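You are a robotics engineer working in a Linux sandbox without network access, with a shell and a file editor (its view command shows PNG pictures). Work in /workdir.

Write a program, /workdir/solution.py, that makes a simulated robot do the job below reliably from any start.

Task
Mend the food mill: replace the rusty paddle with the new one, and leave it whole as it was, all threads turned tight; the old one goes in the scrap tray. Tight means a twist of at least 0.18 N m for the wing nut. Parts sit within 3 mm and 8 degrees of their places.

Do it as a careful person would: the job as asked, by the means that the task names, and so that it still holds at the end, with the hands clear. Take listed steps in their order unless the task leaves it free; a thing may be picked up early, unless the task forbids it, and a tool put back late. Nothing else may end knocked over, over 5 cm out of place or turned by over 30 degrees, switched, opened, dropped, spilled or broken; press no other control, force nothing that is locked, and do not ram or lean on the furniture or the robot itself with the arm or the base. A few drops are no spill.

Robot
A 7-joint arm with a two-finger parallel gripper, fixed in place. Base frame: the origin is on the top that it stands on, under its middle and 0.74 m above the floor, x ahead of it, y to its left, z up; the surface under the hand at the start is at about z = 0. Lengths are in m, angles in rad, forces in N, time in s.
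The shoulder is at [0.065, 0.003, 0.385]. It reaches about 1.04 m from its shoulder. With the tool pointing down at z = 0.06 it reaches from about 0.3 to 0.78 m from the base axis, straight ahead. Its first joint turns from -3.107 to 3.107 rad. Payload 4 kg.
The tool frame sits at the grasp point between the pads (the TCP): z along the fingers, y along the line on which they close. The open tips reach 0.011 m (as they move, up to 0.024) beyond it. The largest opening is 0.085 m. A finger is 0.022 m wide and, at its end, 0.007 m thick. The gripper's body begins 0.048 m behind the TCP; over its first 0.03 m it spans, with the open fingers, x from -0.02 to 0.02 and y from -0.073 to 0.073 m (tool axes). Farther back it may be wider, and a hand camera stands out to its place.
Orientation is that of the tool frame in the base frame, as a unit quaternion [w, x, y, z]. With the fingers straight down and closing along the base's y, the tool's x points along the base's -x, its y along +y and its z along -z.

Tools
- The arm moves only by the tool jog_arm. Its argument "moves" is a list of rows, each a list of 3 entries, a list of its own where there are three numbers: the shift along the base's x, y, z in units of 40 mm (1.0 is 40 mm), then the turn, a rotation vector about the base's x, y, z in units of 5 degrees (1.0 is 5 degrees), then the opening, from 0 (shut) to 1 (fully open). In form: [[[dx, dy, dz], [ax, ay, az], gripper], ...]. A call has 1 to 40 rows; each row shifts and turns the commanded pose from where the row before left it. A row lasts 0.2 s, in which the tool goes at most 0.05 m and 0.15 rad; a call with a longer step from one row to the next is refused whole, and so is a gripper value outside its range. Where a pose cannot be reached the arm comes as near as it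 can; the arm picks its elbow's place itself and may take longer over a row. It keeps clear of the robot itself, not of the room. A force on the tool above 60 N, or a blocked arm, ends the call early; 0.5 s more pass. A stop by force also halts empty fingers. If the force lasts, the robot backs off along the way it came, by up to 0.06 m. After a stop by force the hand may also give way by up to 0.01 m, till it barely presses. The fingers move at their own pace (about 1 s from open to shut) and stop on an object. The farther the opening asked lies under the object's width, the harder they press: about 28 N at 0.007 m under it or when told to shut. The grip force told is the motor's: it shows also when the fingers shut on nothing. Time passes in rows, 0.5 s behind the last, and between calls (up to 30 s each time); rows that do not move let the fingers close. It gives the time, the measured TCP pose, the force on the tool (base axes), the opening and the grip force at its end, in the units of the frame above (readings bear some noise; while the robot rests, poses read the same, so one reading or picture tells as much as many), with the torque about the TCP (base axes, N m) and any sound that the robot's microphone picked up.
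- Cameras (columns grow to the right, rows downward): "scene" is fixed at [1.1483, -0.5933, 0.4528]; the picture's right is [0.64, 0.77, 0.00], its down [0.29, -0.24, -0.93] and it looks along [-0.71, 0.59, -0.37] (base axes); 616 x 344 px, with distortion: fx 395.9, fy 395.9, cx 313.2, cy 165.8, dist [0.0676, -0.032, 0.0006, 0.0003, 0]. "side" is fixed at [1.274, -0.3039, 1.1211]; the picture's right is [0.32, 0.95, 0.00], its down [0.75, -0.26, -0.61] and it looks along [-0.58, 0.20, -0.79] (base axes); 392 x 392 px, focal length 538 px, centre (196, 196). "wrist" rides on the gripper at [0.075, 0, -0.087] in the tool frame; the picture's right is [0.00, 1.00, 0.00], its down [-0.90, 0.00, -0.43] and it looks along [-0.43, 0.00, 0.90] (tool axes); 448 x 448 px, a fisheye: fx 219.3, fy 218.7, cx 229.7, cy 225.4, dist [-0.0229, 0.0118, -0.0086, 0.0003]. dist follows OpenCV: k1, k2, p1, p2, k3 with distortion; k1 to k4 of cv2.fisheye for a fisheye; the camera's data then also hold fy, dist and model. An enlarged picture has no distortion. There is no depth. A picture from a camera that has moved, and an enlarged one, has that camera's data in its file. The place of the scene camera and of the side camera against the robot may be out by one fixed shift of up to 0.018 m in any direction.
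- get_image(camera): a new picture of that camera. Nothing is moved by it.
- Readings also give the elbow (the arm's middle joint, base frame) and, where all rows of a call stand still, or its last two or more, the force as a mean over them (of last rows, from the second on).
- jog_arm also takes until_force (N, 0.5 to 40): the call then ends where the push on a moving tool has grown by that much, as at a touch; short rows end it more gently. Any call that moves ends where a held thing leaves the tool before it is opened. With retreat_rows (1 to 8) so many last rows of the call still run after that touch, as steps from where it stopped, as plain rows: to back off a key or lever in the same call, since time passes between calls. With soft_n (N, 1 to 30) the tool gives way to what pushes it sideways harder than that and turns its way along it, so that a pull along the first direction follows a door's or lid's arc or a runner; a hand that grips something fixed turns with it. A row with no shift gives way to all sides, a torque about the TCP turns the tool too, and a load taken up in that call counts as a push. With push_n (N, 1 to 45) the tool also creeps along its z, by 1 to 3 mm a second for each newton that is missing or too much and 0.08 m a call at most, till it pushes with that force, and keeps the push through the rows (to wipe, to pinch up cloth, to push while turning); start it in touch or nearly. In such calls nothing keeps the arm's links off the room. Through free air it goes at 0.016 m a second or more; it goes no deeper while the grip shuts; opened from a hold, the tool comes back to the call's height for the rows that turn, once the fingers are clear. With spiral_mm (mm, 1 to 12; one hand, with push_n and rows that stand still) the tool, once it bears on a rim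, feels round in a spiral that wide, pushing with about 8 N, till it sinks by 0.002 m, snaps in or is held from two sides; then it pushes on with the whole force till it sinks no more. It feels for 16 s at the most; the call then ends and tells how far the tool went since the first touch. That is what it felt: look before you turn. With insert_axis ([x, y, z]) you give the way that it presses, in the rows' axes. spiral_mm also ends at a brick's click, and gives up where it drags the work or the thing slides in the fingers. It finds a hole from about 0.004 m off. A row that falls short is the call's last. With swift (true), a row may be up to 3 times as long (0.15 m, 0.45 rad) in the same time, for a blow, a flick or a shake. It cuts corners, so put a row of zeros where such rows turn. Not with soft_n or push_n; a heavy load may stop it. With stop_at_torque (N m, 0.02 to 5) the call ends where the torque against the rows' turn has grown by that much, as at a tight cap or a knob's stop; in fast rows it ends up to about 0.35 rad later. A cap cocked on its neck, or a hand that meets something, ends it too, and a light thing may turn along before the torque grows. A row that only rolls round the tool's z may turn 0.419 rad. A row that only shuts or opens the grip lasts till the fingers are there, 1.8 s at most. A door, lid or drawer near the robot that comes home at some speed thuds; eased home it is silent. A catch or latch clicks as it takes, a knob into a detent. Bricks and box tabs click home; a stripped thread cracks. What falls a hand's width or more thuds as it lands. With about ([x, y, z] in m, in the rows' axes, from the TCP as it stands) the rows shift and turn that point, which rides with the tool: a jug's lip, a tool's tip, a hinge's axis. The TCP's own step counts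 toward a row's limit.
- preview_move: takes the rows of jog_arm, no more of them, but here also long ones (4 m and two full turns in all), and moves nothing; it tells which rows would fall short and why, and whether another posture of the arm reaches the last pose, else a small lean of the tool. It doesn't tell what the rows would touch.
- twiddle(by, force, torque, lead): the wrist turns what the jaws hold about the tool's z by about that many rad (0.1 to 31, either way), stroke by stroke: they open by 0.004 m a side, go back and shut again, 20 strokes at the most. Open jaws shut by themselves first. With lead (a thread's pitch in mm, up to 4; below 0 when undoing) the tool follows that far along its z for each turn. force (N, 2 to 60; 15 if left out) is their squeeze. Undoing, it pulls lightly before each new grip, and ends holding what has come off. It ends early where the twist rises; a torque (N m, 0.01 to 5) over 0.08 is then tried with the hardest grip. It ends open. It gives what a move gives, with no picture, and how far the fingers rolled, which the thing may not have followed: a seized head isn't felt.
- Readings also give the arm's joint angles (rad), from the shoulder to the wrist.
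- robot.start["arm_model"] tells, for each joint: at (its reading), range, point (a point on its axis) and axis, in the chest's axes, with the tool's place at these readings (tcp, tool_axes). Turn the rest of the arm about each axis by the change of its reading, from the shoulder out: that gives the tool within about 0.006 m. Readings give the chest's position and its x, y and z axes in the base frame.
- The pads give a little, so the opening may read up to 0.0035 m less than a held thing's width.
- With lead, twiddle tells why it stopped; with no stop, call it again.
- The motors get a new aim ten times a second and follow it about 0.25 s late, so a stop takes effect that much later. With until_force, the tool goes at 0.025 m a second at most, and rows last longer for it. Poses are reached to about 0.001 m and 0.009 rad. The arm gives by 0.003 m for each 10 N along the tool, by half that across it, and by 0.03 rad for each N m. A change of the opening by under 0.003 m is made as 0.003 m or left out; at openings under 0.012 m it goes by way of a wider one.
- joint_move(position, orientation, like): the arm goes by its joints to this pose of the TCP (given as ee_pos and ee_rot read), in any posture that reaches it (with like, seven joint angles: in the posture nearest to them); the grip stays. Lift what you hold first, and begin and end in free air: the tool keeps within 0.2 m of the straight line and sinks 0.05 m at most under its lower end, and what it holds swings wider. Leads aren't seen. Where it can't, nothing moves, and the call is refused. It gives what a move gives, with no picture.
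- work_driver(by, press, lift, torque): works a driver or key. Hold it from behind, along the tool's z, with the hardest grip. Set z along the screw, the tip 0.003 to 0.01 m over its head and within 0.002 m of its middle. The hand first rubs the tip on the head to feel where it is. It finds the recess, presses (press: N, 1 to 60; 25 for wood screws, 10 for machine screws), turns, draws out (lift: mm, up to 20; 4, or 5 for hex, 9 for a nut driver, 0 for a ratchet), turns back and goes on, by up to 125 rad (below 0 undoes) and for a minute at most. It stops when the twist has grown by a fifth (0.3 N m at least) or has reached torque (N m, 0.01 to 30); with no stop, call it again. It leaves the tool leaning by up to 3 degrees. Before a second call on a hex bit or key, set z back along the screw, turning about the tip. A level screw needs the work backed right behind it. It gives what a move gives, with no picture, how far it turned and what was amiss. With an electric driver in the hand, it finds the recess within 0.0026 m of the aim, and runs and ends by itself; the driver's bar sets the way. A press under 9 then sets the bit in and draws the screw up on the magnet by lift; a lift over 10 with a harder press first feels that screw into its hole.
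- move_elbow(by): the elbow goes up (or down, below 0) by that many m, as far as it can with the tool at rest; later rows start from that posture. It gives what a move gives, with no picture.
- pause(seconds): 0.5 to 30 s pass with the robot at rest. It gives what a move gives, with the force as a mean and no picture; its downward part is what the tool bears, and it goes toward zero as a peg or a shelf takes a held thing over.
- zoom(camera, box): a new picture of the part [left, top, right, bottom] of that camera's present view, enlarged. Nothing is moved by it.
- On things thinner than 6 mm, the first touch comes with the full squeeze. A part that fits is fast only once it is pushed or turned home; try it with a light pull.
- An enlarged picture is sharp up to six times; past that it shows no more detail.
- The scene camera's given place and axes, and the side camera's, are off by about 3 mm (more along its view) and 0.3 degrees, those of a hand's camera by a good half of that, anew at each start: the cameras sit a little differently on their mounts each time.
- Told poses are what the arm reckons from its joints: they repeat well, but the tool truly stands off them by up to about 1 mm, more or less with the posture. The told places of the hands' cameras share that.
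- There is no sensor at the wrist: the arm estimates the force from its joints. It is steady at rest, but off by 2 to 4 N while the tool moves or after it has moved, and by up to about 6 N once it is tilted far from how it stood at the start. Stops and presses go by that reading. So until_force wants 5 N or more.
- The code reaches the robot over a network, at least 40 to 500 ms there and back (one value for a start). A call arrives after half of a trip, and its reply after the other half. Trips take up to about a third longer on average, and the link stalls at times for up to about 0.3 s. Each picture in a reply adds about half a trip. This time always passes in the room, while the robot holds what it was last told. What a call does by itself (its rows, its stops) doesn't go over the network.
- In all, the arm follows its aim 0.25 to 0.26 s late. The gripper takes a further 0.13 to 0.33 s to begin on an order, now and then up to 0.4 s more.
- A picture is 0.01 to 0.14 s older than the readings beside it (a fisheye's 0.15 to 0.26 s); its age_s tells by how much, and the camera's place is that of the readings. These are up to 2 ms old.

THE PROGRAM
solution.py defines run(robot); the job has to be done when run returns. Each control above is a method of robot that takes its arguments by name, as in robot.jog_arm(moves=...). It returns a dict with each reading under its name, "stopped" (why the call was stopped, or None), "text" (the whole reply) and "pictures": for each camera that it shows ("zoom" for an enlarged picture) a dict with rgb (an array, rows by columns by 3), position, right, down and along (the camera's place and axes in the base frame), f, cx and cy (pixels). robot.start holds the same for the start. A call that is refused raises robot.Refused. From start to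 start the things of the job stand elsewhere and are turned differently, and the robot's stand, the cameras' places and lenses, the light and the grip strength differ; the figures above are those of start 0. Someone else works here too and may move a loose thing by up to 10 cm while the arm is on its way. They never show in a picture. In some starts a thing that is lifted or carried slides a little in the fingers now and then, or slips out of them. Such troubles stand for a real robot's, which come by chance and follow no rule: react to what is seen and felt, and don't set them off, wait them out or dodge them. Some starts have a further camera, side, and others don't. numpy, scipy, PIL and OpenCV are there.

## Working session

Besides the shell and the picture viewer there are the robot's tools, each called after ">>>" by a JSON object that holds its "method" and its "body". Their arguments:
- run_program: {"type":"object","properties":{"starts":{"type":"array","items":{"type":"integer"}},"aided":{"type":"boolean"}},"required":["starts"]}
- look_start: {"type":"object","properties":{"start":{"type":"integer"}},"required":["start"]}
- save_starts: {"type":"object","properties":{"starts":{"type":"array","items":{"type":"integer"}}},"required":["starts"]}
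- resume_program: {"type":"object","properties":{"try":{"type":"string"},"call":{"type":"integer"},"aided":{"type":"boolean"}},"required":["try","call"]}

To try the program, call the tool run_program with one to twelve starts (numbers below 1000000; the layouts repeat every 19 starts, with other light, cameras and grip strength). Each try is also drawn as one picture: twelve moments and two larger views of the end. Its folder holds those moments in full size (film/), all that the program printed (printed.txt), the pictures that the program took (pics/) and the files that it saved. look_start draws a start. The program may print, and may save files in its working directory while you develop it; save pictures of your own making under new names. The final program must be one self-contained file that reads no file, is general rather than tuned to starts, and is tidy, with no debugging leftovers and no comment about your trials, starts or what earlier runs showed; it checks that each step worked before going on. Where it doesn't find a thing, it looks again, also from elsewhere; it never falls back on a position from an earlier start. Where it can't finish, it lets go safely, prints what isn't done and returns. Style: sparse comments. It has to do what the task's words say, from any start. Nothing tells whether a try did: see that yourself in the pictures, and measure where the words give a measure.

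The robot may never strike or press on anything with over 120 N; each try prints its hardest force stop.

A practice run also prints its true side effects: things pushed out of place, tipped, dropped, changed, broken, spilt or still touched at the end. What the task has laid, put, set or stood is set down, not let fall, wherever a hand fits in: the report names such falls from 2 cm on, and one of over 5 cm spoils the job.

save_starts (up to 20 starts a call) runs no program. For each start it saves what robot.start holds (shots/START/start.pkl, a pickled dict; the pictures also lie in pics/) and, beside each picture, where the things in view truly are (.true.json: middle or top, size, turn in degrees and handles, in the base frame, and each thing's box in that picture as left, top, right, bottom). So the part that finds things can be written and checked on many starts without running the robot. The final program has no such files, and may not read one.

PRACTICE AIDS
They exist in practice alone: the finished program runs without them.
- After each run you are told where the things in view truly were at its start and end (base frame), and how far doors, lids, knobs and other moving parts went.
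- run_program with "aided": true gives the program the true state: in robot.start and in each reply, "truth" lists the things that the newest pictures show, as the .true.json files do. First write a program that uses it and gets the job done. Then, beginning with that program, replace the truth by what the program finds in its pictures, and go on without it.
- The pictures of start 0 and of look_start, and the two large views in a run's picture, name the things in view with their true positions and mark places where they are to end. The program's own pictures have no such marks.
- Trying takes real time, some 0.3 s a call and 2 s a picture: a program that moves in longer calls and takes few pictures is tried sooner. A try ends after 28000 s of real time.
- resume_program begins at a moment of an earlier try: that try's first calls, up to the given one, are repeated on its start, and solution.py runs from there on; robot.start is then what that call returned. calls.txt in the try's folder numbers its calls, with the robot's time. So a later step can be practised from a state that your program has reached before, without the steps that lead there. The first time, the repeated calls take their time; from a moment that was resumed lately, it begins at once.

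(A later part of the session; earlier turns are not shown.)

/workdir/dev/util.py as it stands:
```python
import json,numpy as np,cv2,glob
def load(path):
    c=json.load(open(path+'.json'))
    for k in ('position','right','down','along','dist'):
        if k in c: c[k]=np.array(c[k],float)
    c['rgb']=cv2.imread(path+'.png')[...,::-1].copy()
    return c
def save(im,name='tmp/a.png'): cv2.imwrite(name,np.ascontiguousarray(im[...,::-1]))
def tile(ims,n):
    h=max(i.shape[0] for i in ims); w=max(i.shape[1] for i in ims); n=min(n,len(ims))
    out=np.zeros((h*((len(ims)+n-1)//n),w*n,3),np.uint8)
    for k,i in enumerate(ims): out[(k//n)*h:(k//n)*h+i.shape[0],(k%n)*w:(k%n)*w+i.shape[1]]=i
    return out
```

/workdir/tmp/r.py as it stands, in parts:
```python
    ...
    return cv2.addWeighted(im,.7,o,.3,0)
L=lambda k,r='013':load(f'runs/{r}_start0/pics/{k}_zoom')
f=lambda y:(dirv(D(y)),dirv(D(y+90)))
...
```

View /workdir/tmp/a.png

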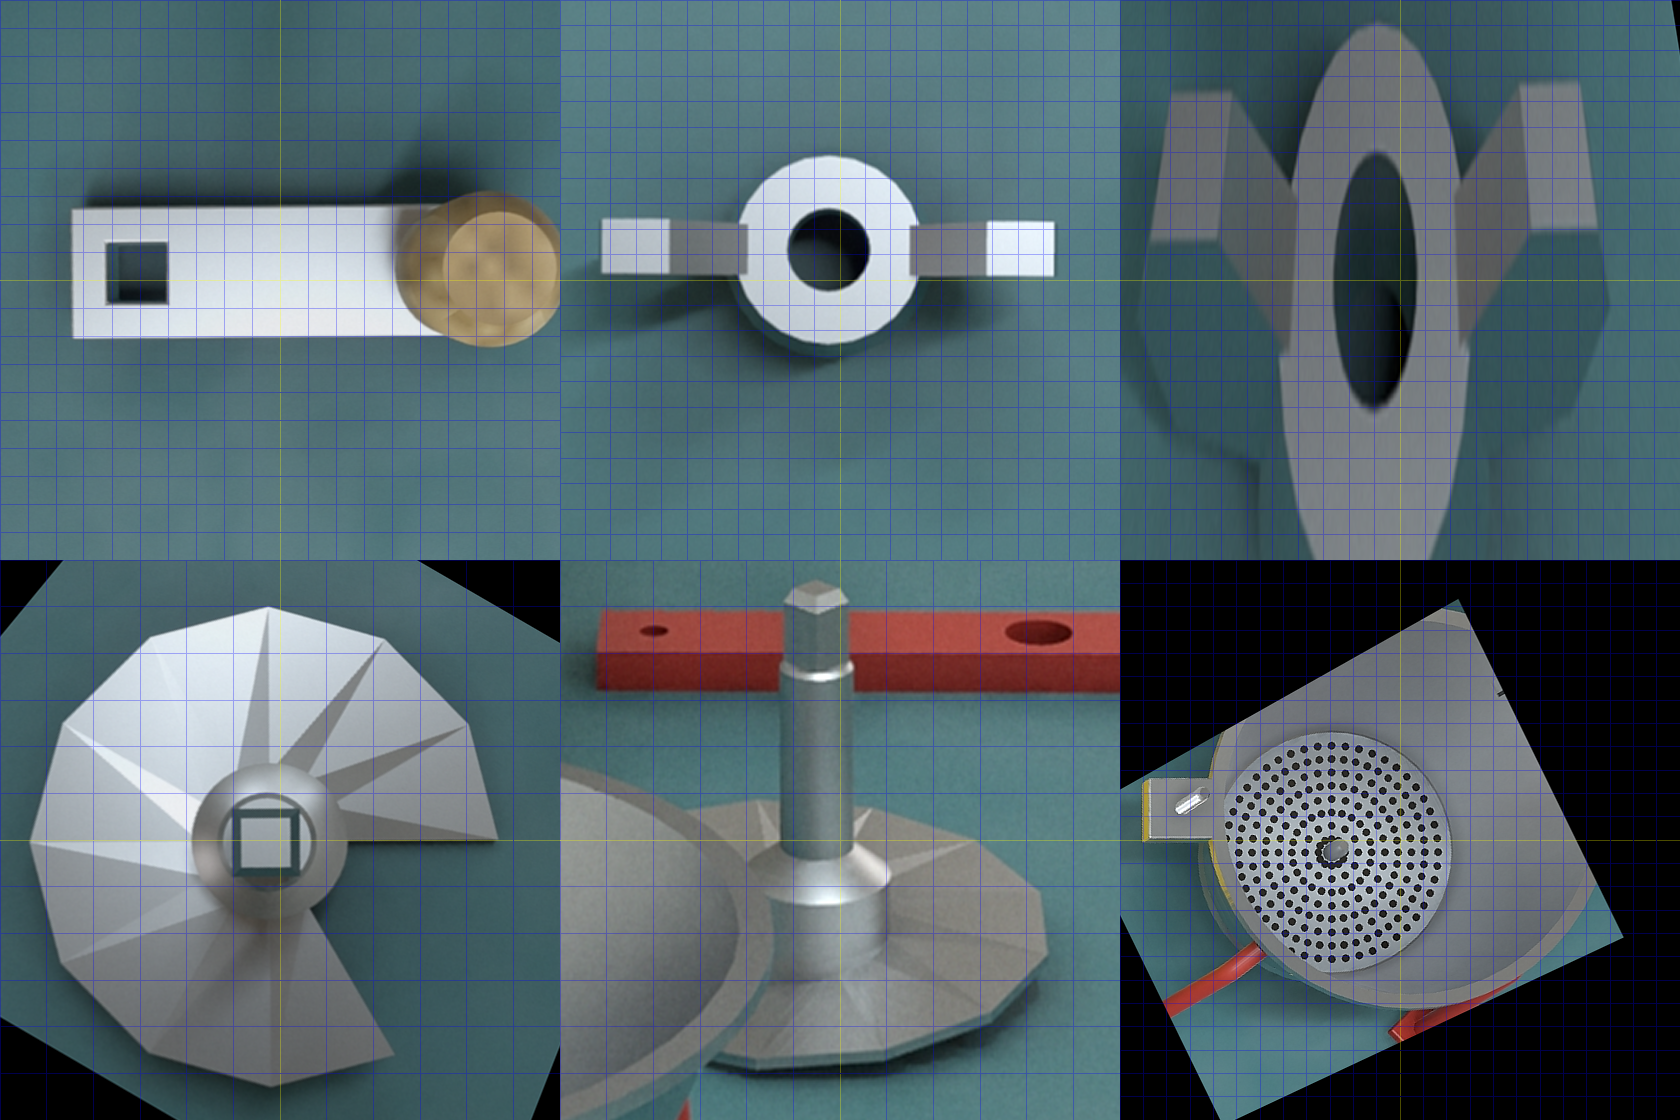

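```bash
cd /workdir; cat > dev/core.py <<'EOF'
import cv2
import numpy as np
from scipy.optimize import least_squares
from scipy.spatial.transform import Rotation

MM = 1e-3
DEG = np.pi / 180
X, Y, Z = np.eye(3)


def wrap(a, period=2 * np.pi):
    return (a + period / 2) % period - period / 2


def heading(a):
    return np.array([np.cos(a), np.sin(a), 0.0])


def turn(v):
    return Rotation.from_rotvec(v).as_matrix()


class Pose:
    def __init__(self, p, R):
        self.p, self.R = np.array(p, float), np.array(R, float)

    @staticmethod
    def upright(p, yaw):
        return Pose(p, turn(yaw * Z))

    def __matmul__(self, other):
        if isinstance(other, Pose):
            return Pose(self.p + self.R @ other.p, self.R @ other.R)
        return np.asarray(other) @ self.R.T + self.p

    def inv(self):
        return Pose(-self.R.T @ self.p, self.R.T)

    @property
    def yaw(self):
        return np.arctan2(self.R[1, 0], self.R[0, 0])


class Edges:
    def __init__(self, lines=(), step=None):
        pts, tan = [], []
        for a, b, n in lines:
            a, b = np.array(a, float), np.array(b, float)
            pts += [a + (b - a) * (k + 0.5) / n for k in range(n)]
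            tan += [(b - a) / np.linalg.norm(b - a)] * n
        self.pts, self.tan = np.array(pts) * MM, np.array(tan)


def line(a, b, n):
    return [(a, b, n)]


def ring(x, y, z, r, n, keep=lambda a: True):
    out = []
    for a in (np.arange(n) + 0.5) * 2 * np.pi / n:
        if keep(a):
            p, t = np.array([x, y, z]) + r * heading(a), heading(a + np.pi / 2)
            out.append((p - t, p + t, 1))
    return out


def box(x0, x1, half, z, nx, ny):
    return [((x0, -half, z), (x1, -half, z), nx), ((x0, half, z), (x1, half, z), nx),
            ((x0, -half, z), (x0, half, z), ny), ((x1, -half, z), (x1, half, z), ny)]


class View:
    def __init__(self, pic, error=np.zeros(6)):
        self.pic, self.rgb = pic, np.ascontiguousarray(pic['rgb'])
        self.told = Pose(pic['position'], np.array([pic['right'], pic['down'], pic['along']]).T)
        self.correct(error)
        self.smooth = cv2.GaussianBlur(self.rgb.astype(np.float32), (0, 0), 0.8)

    def correct(self, error):
        self.pose = self.told @ Pose(error[:3], turn(error[3:]))

    def project(self, P):
        c = self.pic
        q = (np.asarray(P) - self.pose.p) @ self.pose.R
        x, y, z = q[..., 0], q[..., 1], q[..., 2]
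        if c.get('model') == 'fisheye':
            k, r = c['dist'], np.hypot(x, y) + 1e-12
            t = np.arctan2(r, z)
            s = np.minimum(t, 1.2) ** 2
            g = t * (1 + s * (k[0] + s * (k[1] + s * (k[2] + s * k[3])))) / r
            x, y = x * g, y * g
        else:
            z = np.maximum(z, 1e-3)
            x, y = x / z, y / z
        return np.stack([c['f'] * x + c['cx'], c.get('fy', c['f']) * y + c['cy']], -1)

    def inside(self, uv, margin=3):
        h, w = self.rgb.shape[:2]
        return ((uv > margin) & (uv < np.array([w, h]) - 1 - margin)).all(-1)

    def edges(self, model, pose):
        P = pose @ model.pts
        uv = self.project(P)
        t = self.project(P + 0.2 * MM * model.tan @ pose.R.T) - uv
        t /= np.linalg.norm(t, axis=1, keepdims=True) + 1e-12
        return uv, t[:, ::-1] * [1, -1]

    def snap(self, uv, normal, reach):
        s = np.arange(-reach - 1.5, reach + 1.6, 0.5)
        along = normal[:, ::-1] * [1, -1]
        profile = 0
        for side in (-1.5, 0, 1.5):
            at = ((uv + side * along)[:, None] + s[:, None] * normal[:, None]).astype(np.float32)
            profile = profile + cv2.remap(self.smooth, at[..., 0], at[..., 1], cv2.INTER_LINEAR,
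                                          borderMode=cv2.BORDER_REPLICATE) / 3
        g = np.linalg.norm(profile[:, 4:] - profile[:, :-4], axis=2) / 2
        s = s[2:-2]
        peak = (g[:, 1:-1] >= g[:, :-2]) & (g[:, 1:-1] > g[:, 2:])
        worth = peak * np.sqrt(g[:, 1:-1]) * np.exp(-0.5 * (s[1:-1] / (0.7 * reach)) ** 2)
        k, i = worth.argmax(1) + 1, np.arange(len(uv))
        a, b, c = g[i, k - 1], g[i, k], g[i, k + 1]
        shift = s[k] + 0.25 * (a - c) / np.minimum(a - 2 * b + c, -1e-6)
        weight = (worth.max(1) > 0) * b ** 2 / (b ** 2 + 25) * self.inside(uv)
        return uv + np.clip(shift, -reach, reach)[:, None] * normal, weight
EOF
cat > tmp/dims.py <<'EOF'
import sys; sys.path.insert(0,'dev')
from util import *; from core import *
np.set_printoptions(precision=3,suppress=True,linewidth=160)
L=lambda k,r='013':View(load(f'runs/{r}_start0/pics/{k}_zoom'))
d0=dict(bc=8.7,bh=3.7,bl=112,bw=14, kx0=-11.5,kw=11.7,kh=5.6,kz=11,kk=58,kr=8,nz=11,no=7.4,ni=3.25,w0=11.7,w1=16.7,wt=2,pr=51,pz0=4,pz1=18,sq=3.9,sb=5.3,sz=81,ro=83,ri=78,rz=98,ex=112,ew=13,st=2.2,stz=116)
def bridge(d): return Edges(box(-d['bl'],d['bl'],d['bw'],10,40,8)+ring(0,0,10,d['bc'],24)+ring(98,0,10,d['bh'],16)+ring(-98,0,10,d['bh'],16))
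def crank(d): return Edges(box(d['kx0'],42,d['kw'],d['kz'],20,8)[:3]+box(-d['kh'],d['kh'],d['kh'],d['kz'],6,6))
def knob(d): return Edges(ring(d['kk'],0,48,d['kr'],24))
def nut(d): return Edges(ring(0,0,d['nz'],d['no'],32,lambda a:abs(np.sin(a))>.4)+ring(0,0,d['nz'],d['ni'],20)+box(d['w0'],d['w1'],d['wt'],20,4,3)+box(-d['w1'],-d['w0'],d['wt'],20,4,3))
def paddle(d):
    v=[d['pr']*heading(k*30*DEG)+Z*(d['pz0']+(d['pz1']-d['pz0'])*k/10) for k in range(11)]
    return Edges([(a,b,6) for a,b in zip(v,v[1:])]+[(v[0],v[0]*[.45,.45,1],6),(v[-1],v[-1]*[.45,.45,1],6)]+box(-d['sq'],d['sq'],d['sq'],84,4,4))
def mill(d): return Edges(ring(0,0,d['rz'],d['ro'],64,lambda a:abs(np.sin(a))>.22)+ring(0,0,d['rz'],d['ri'],64)+box(88,d['ex'],d['ew'],98,5,5)[:2]+box(88,d['ex'],d['ew'],98,5,5)[3:]+box(-88,-d['ex'],d['ew'],98,5,5)[:2]+box(-88,-d['ex'],d['ew'],98,5,5)[3:])
def studs(d): return Edges(ring(98,0,d['stz'],d['st'],12)+ring(-98,0,d['stz'],d['st'],12))
poses=dict(B=[381,271,0,45],K=[613.4,56.5,0,75],N=[550,200,0,-66],P=[462,110,0,-90],M=[537.4,-99,0,135],B0=[537.4,-99,98,135],N0=[468.1,-29.7,108,135],N1=[606.7,-168.3,108,135],P2=[537.7,-98.6,44,75],K2=[613.4,56.5,0,75],B2=[381,271,0,45])
obs=[(L(280),bridge,'B'),(L(282),bridge,'B'),(L(284),bridge,'B'),(L(319),bridge,'B2'),(L(270),crank,'K'),(L(270),knob,'K'),(L('037','004'),crank,'K'),(L('034','004'),crank,'K'),(L(272),nut,'N'),(L(274),nut,'N'),(L(276),nut,'N'),
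(L(288),paddle,'P'),(L(289),paddle,'P'),(L(292),paddle,'P'),(L(308),paddle,'P2'),(L(309),paddle,'P2'),(L(259,'012'),mill,'M'),(L(259,'012'),studs,'M'),(L(221,'012'),studs,'M'),(L(221,'012'),bridge,'B0'),(L(220,'012'),bridge,'B0'),(L(200,'012'),studs,'M'),(L(158,'006'),studs,'M'),(L(328),mill,'M'),(L('041','004'),nut,'N0'),(L('041','004'),bridge,'B0'),(L('041','004'),mill,'M')]
keys=[k for k in d0 if k not in('bl','bw','sb','sz','rz')]; pk=list(poses)
def unpack(x):
    d=dict(d0); d.update({k:d0[k]+x[6+i] for i,k in enumerate(keys)})
    o=6+len(keys); P={}
    for i,k in enumerate(pk):
        v=np.array(poses[k],float); v[[0,1,3]]+=x[o+3*i:o+3*i+3]; P[k]=Pose.upright(v[:3]*MM,v[3]*DEG)
    return np.r_[x[:3]*MM,x[3:6]*DEG],d,P
x=np.zeros(6+len(keys)+3*len(pk)); x[:3]=[-2,-1.3,0]
import os
if os.path.exists('tmp/x.npy') and len(np.load('tmp/x.npy'))==len(x): x=np.load('tmp/x.npy')
for reach in ([int(a) for a in sys.argv[1:]]):
    e,d,P=unpack(x); T=[]
    for v,m,p in obs:
        v.correct(e); uv,n=v.edges(m(d),P[p]); q,w=v.snap(uv,n,reach); T.append((q,n,w))
    def res(x):
        e,d,P=unpack(x); out=[x[:3]/2,x[3:6]/.2,x[6:6+len(keys)]/3,x[6+len(keys):]/1.]; M={}
        for (v,m,p),(q,n,w) in zip(obs,T):
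            if m not in M: M[m]=m(d)
            v.correct(e); out.append(((v.project(P[p]@M[m].pts)-q)*n).sum(1).clip(-50,50)*w)
        return np.concatenate(out)
    x=least_squares(res,x,loss='cauchy',f_scale=reach/4,max_nfev=6).x
np.save('tmp/x.npy',x)
e,d,P=unpack(x); print(x[:6]); print({k:round(float(v),2) for k,v in d.items()}); print({k:(np.round(p.p*1000,1).tolist(),round(p.yaw/DEG,1)) for k,p in P.items()})
ims={}
for v,m,p in obs:
    v.correct(e); uv,n=v.edges(m(d),P[p]); im=ims.setdefault(str(v.pic['position'])+str(v.pic['f']),v.rgb.copy())
    for a in uv:
        if abs(a).max()<1000: cv2.circle(im,tuple(np.round(a*8).astype(int)),12,(0,255,0),-1,cv2.LINE_AA,3)
save(cv2.resize(tile(list(ims.values()),6),None,fx=.7,fy=.7,interpolation=cv2.INTER_AREA))
EOF
ls runs/012_start0/pics/*zoom.png | xargs -n1 basename | tr '\n' ' '; time python3 tmp/dims.py 16 12 8 5 3
```

```text
209_zoom.png 220_zoom.png 221_zoom.png 228_zoom.png 229_zoom.png 237_zoom.png 238_zoom.png 241_zoom.png 249_zoom.png 250_zoom.png 257_zoom.png 258_zoom.png 259_zoom.png Traceback (most recent call last):
  File "/workdir/tmp/dims.py", line 17, in <module>
    (L(288),paddle,'P'),(L(289),paddle,'P'),(L(292),paddle,'P'),(L(308),paddle,'P2'),(L(309),paddle,'P2'),(L(259,'012'),mill,'M'),(L(259,'012'),studs,'M'),(L(221,'012'),studs,'M'),(L(221,'012'),bridge,'B0'),(L(220,'012'),bridge,'B0'),(L(200,'012'),studs,'M'),(L(158,'006'),studs,'M'),(L(328),mill,'M'),(L('041','004'),nut,'N0'),(L('041','004'),bridge,'B0'),(L('041','004'),mill,'M')]
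                                                                                                                                                                                                                                           ~^^^^^^^^^^^
  File "/workdir/tmp/dims.py", line 4, in <lambda>
    L=lambda k,r='013':View(load(f'runs/{r}_start0/pics/{k}_zoom'))
                            ~~~~^^^^^^^^^^^^^^^^^^^^^^^^^^^^^^^^^^
  File "/workdir/dev/util.py", line 3, in load
    c=json.load(open(path+'.json'))
                ~~~~^^^^^^^^^^^^^^
FileNotFoundError: [Errno 2] No such file or directory: 'runs/012_start0/pics/200_zoom.json'

real	0m1.597s
user	0m1.017s
sys	0m0.308s
```

View /workdir/tmp/a.png

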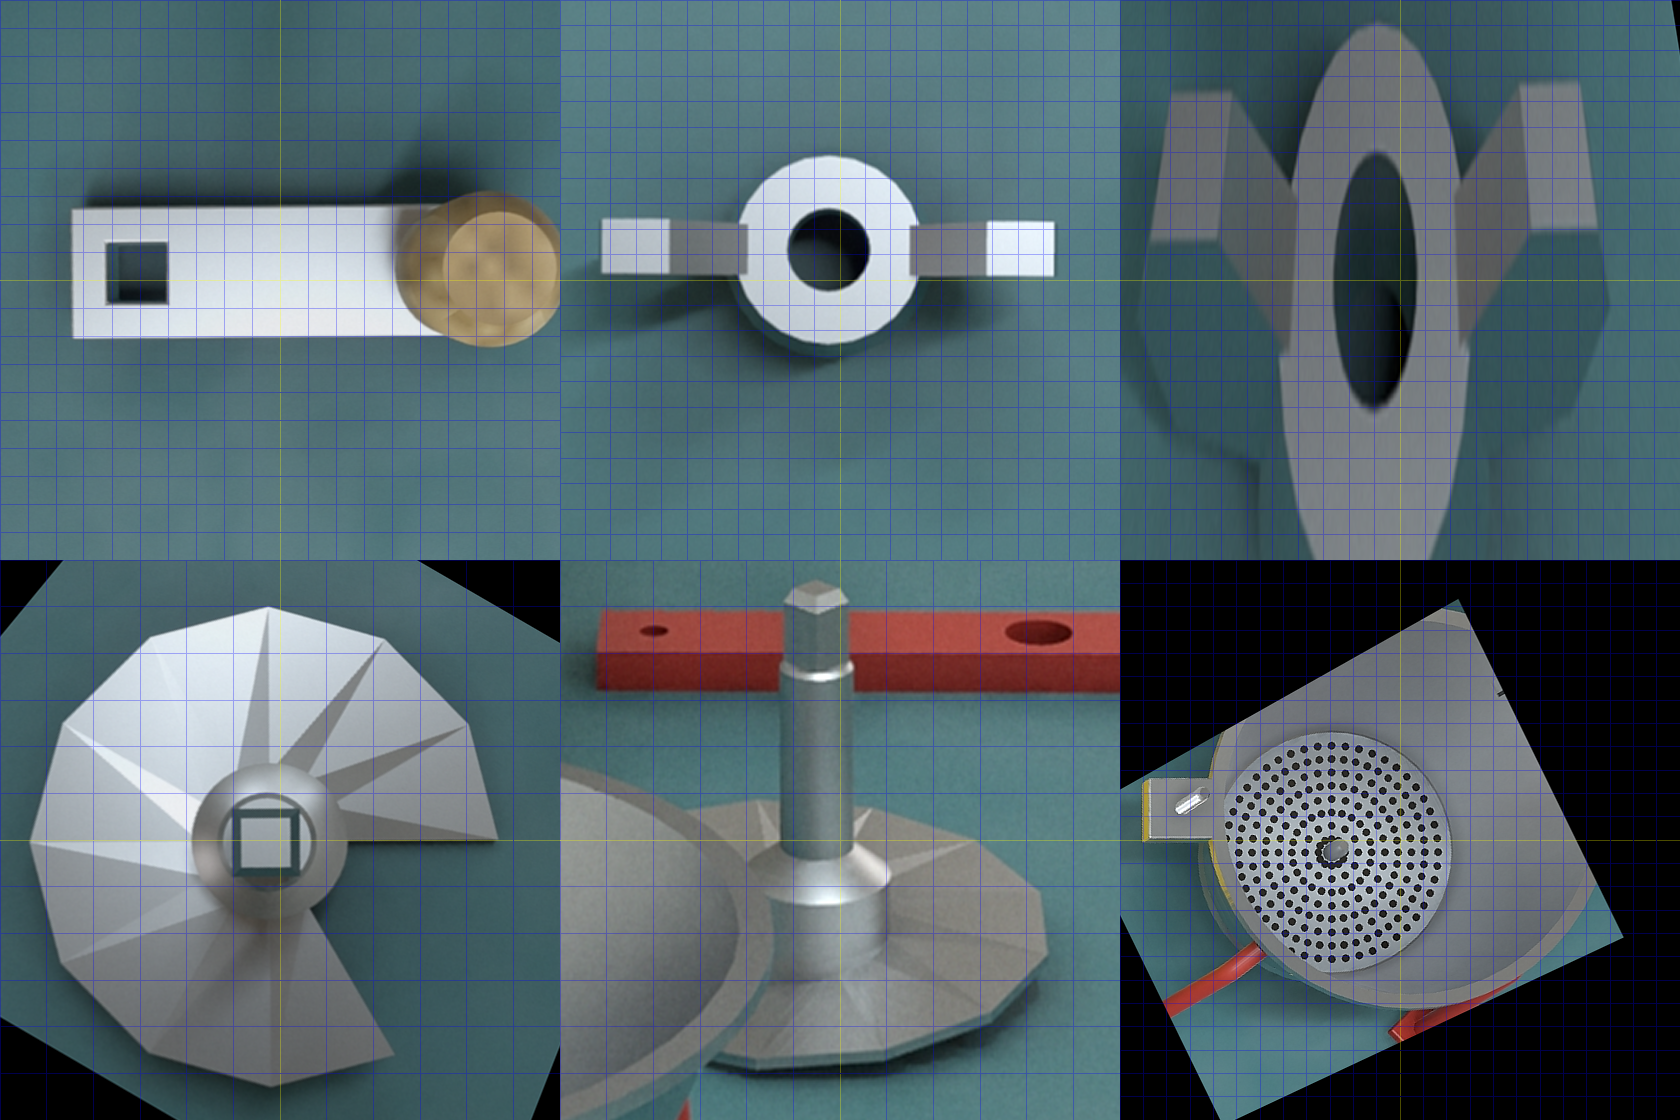

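```bash
cd /workdir; sed -i "s/L(200,'012')/L(209,'012')/; s/x\[:3\]=\[-2,-1.3,0\]/x[:3]=[2.0,-0.8,-0.3]/" tmp/dims.py; rm -f tmp/x.npy; ls runs/006_start0/pics/*zoom.png | tail -2; time python3 tmp/dims.py 16 12 8 5 3 && cp tmp/a.png tmp/dims.png
```

```text
runs/006_start0/pics/157_zoom.png
runs/006_start0/pics/158_zoom.png
[ 1.839  0.054 -2.732 -0.065  0.066  0.088]
{'bc': 8.59, 'bh': 3.68, 'bl': 112.0, 'bw': 14.0, 'kx0': -11.73, 'kw': 11.91, 'kh': 5.62, 'kz': 10.43, 'kk': 57.96, 'kr': 8.79, 'nz': 11.11, 'no': 7.49, 'ni': 3.29, 'w0': 11.93, 'w1': 17.01, 'wt': 2.05, 'pr': 50.8, 'pz0': 3.58, 'pz1': 22.49, 'sq': 4.21, 'sb': 5.3, 'sz': 81.0, 'ro': 85.68, 'ri': 79.44, 'rz': 98.0, 'ex': 109.8, 'ew': 15.88, 'st': 2.79, 'stz': 119.22}
{'B': ([380.9, 271.4, 0.0], np.float64(44.8)), 'K': ([613.3, 57.8, 0.0], np.float64(75.4)), 'N': ([550.3, 200.1, 0.0], np.float64(-66.5)), 'P': ([461.5, 109.7, 0.0], np.float64(-89.9)), 'M': ([537.6, -99.3, 0.0], np.float64(134.4)), 'B0': ([536.8, -98.6, 98.0], np.float64(135.0)), 'N0': ([467.4, -29.1, 108.0], np.float64(135.0)), 'N1': ([606.7, -168.3, 108.0], np.float64(135.0)), 'P2': ([538.9, -98.5, 44.0], np.float64(75.5)), 'K2': ([613.4, 56.5, 0.0], np.float64(75.0)), 'B2': ([380.5, 271.3, 0.0], np.float64(45.0))}
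real	0m12.842s
user	0m15.201s
sys	0m0.208s
```

View /workdir/tmp/dims.png

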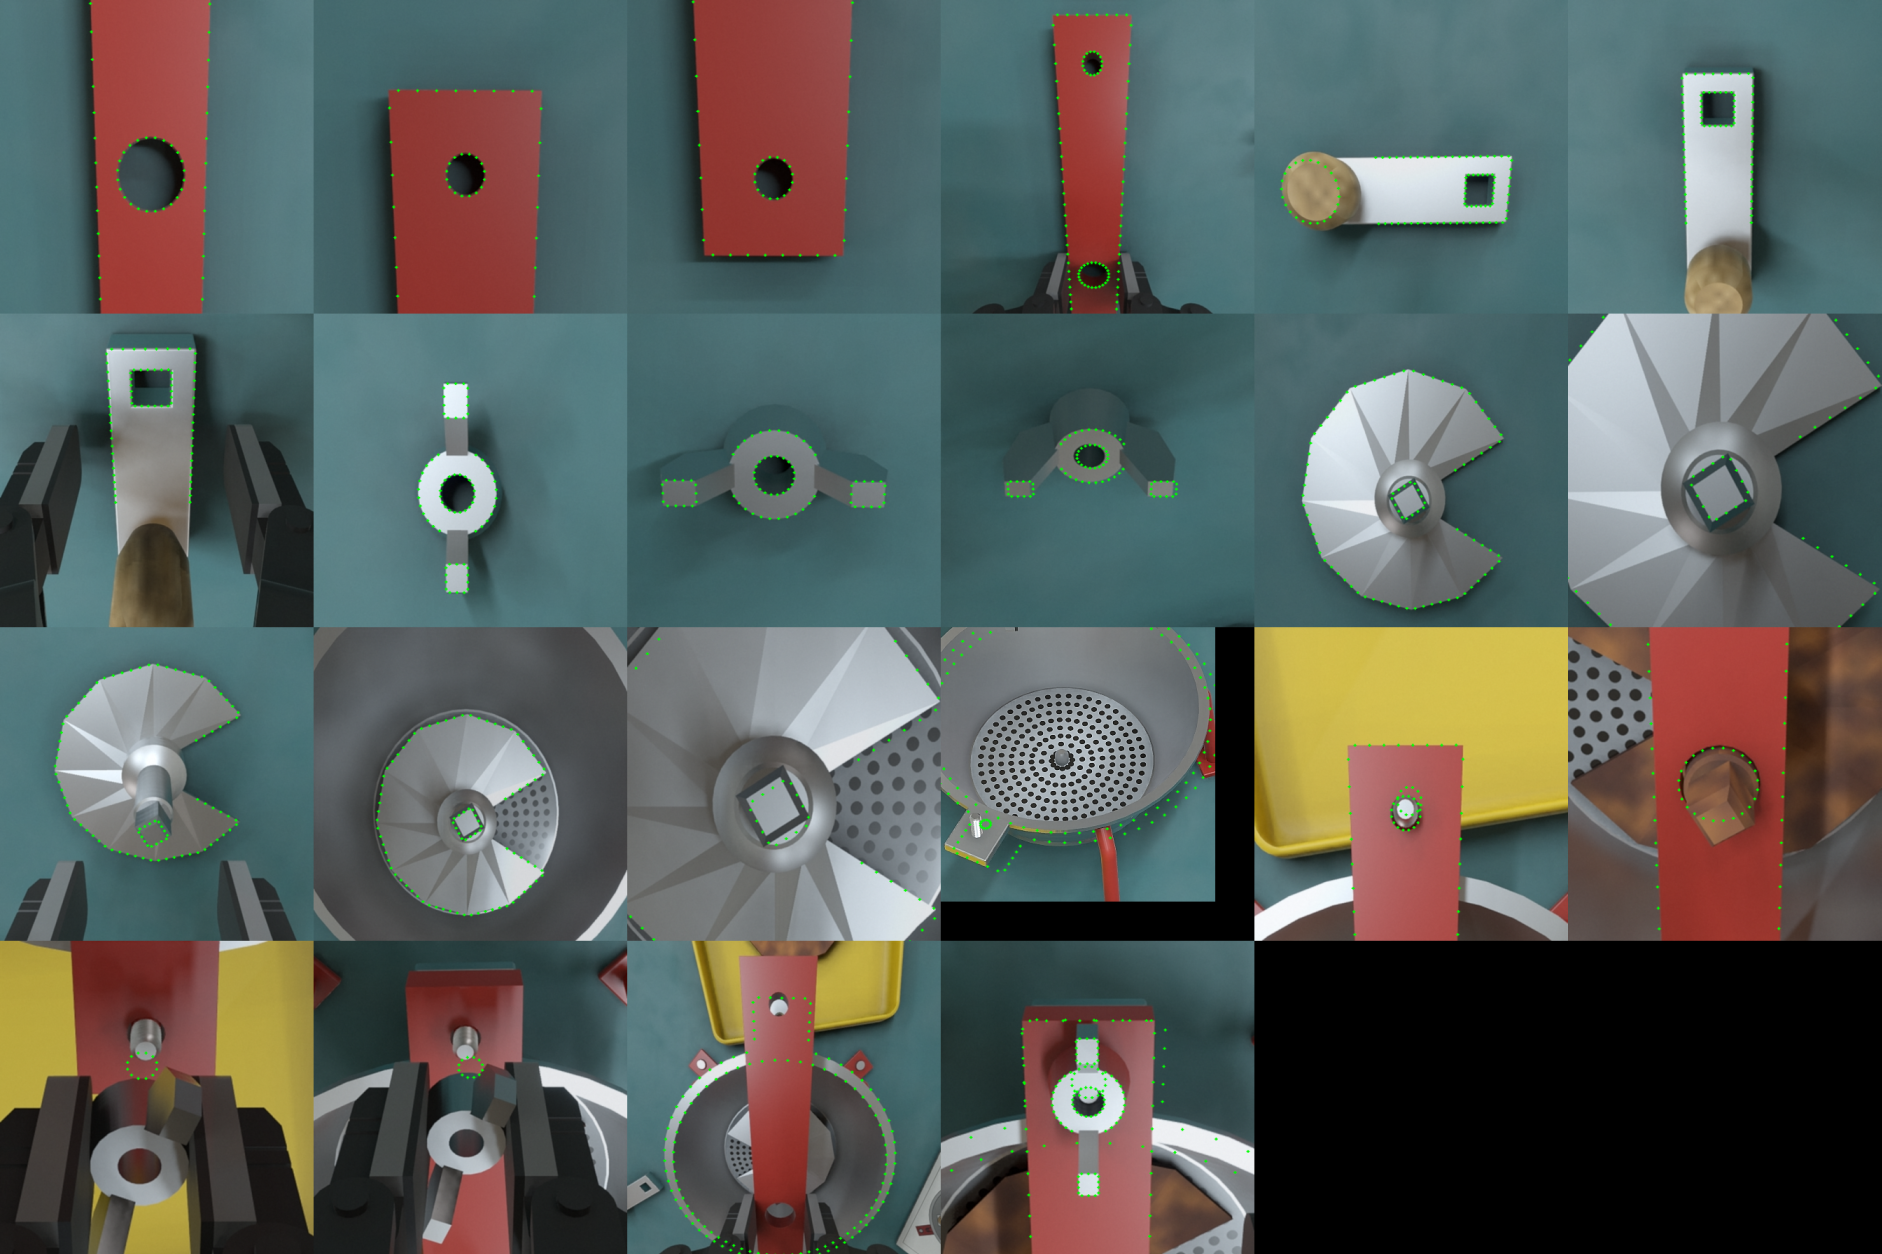

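```bash
cd /workdir; sed -i "s/L(259,'012')/L(258,'012')/g; s/ro=83,ri=78/ro=90,ri=84.5/; s/ex=112,ew=13,st=2.2,stz=116/ex=112,ew=14,st=1.9,stz=116.5/; s/x\[:3\]=\[2.0,-0.8,-0.3\]/x[:3]=[1.8,0,-2.7]/; s/pz0=4,pz1=18,sq=3.9/pz0=4,pz1=22,sq=3.6/; s/kx0=-11.5,kw=11.7,kh=5.6,kz=11/kx0=-12,kw=12,kh=5.6,kz=10/; s/(L(328),mill,'M')/(L(328),mill,'M'),(L(241,'012'),mill,'M'),(L(296),paddle,'P3')/; s/K2=\[613.4,56.5,0,75\]/P3=[462,110,0,-90]/; s/K=\[613.4,56.5,0,75\]/K=[613.3,57.5,0,75]/" tmp/dims.py; sed -i "s/fx=.7,fy=.7/fx=.6,fy=.6/; s/tile(list(ims.values()),6)/tile(list(ims.values())[9:],5)/" tmp/dims.py; rm tmp/x.npy; python3 tmp/dims.py 8 6 5 4 3 3 && cp tmp/a.png tmp/dims.png
```

```text
[ 2.081  0.074 -2.913 -0.083 -0.049  0.229]
{'bc': 8.59, 'bh': 3.7, 'bl': 112.0, 'bw': 14.0, 'kx0': -11.71, 'kw': 11.88, 'kh': 5.62, 'kz': 10.73, 'kk': 56.99, 'kr': 8.01, 'nz': 10.97, 'no': 7.5, 'ni': 3.3, 'w0': 11.94, 'w1': 17.03, 'wt': 2.05, 'pr': 50.92, 'pz0': 3.54, 'pz1': 21.92, 'sq': 3.88, 'sb': 5.3, 'sz': 81.0, 'ro': 90.57, 'ri': 86.07, 'rz': 98.0, 'ex': 112.24, 'ew': 13.15, 'st': 2.29, 'stz': 116.5}
{'B': ([380.9, 271.4, 0.0], np.float64(44.8)), 'K': ([613.3, 57.8, 0.0], np.float64(75.3)), 'N': ([550.2, 200.0, 0.0], np.float64(-66.7)), 'P': ([461.4, 109.9, 0.0], np.float64(-90.0)), 'M': ([537.2, -98.6, 0.0], np.float64(134.5)), 'B0': ([536.7, -98.7, 98.0], np.float64(135.0)), 'N0': ([467.5, -29.3, 108.0], np.float64(134.9)), 'N1': ([606.7, -168.3, 108.0], np.float64(135.0)), 'P2': ([538.9, -98.5, 44.0], np.float64(75.3)), 'P3': ([461.2, 110.2, 0.0], np.float64(-90.1)), 'B2': ([380.5, 271.4, 0.0], np.float64(44.8))}
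```

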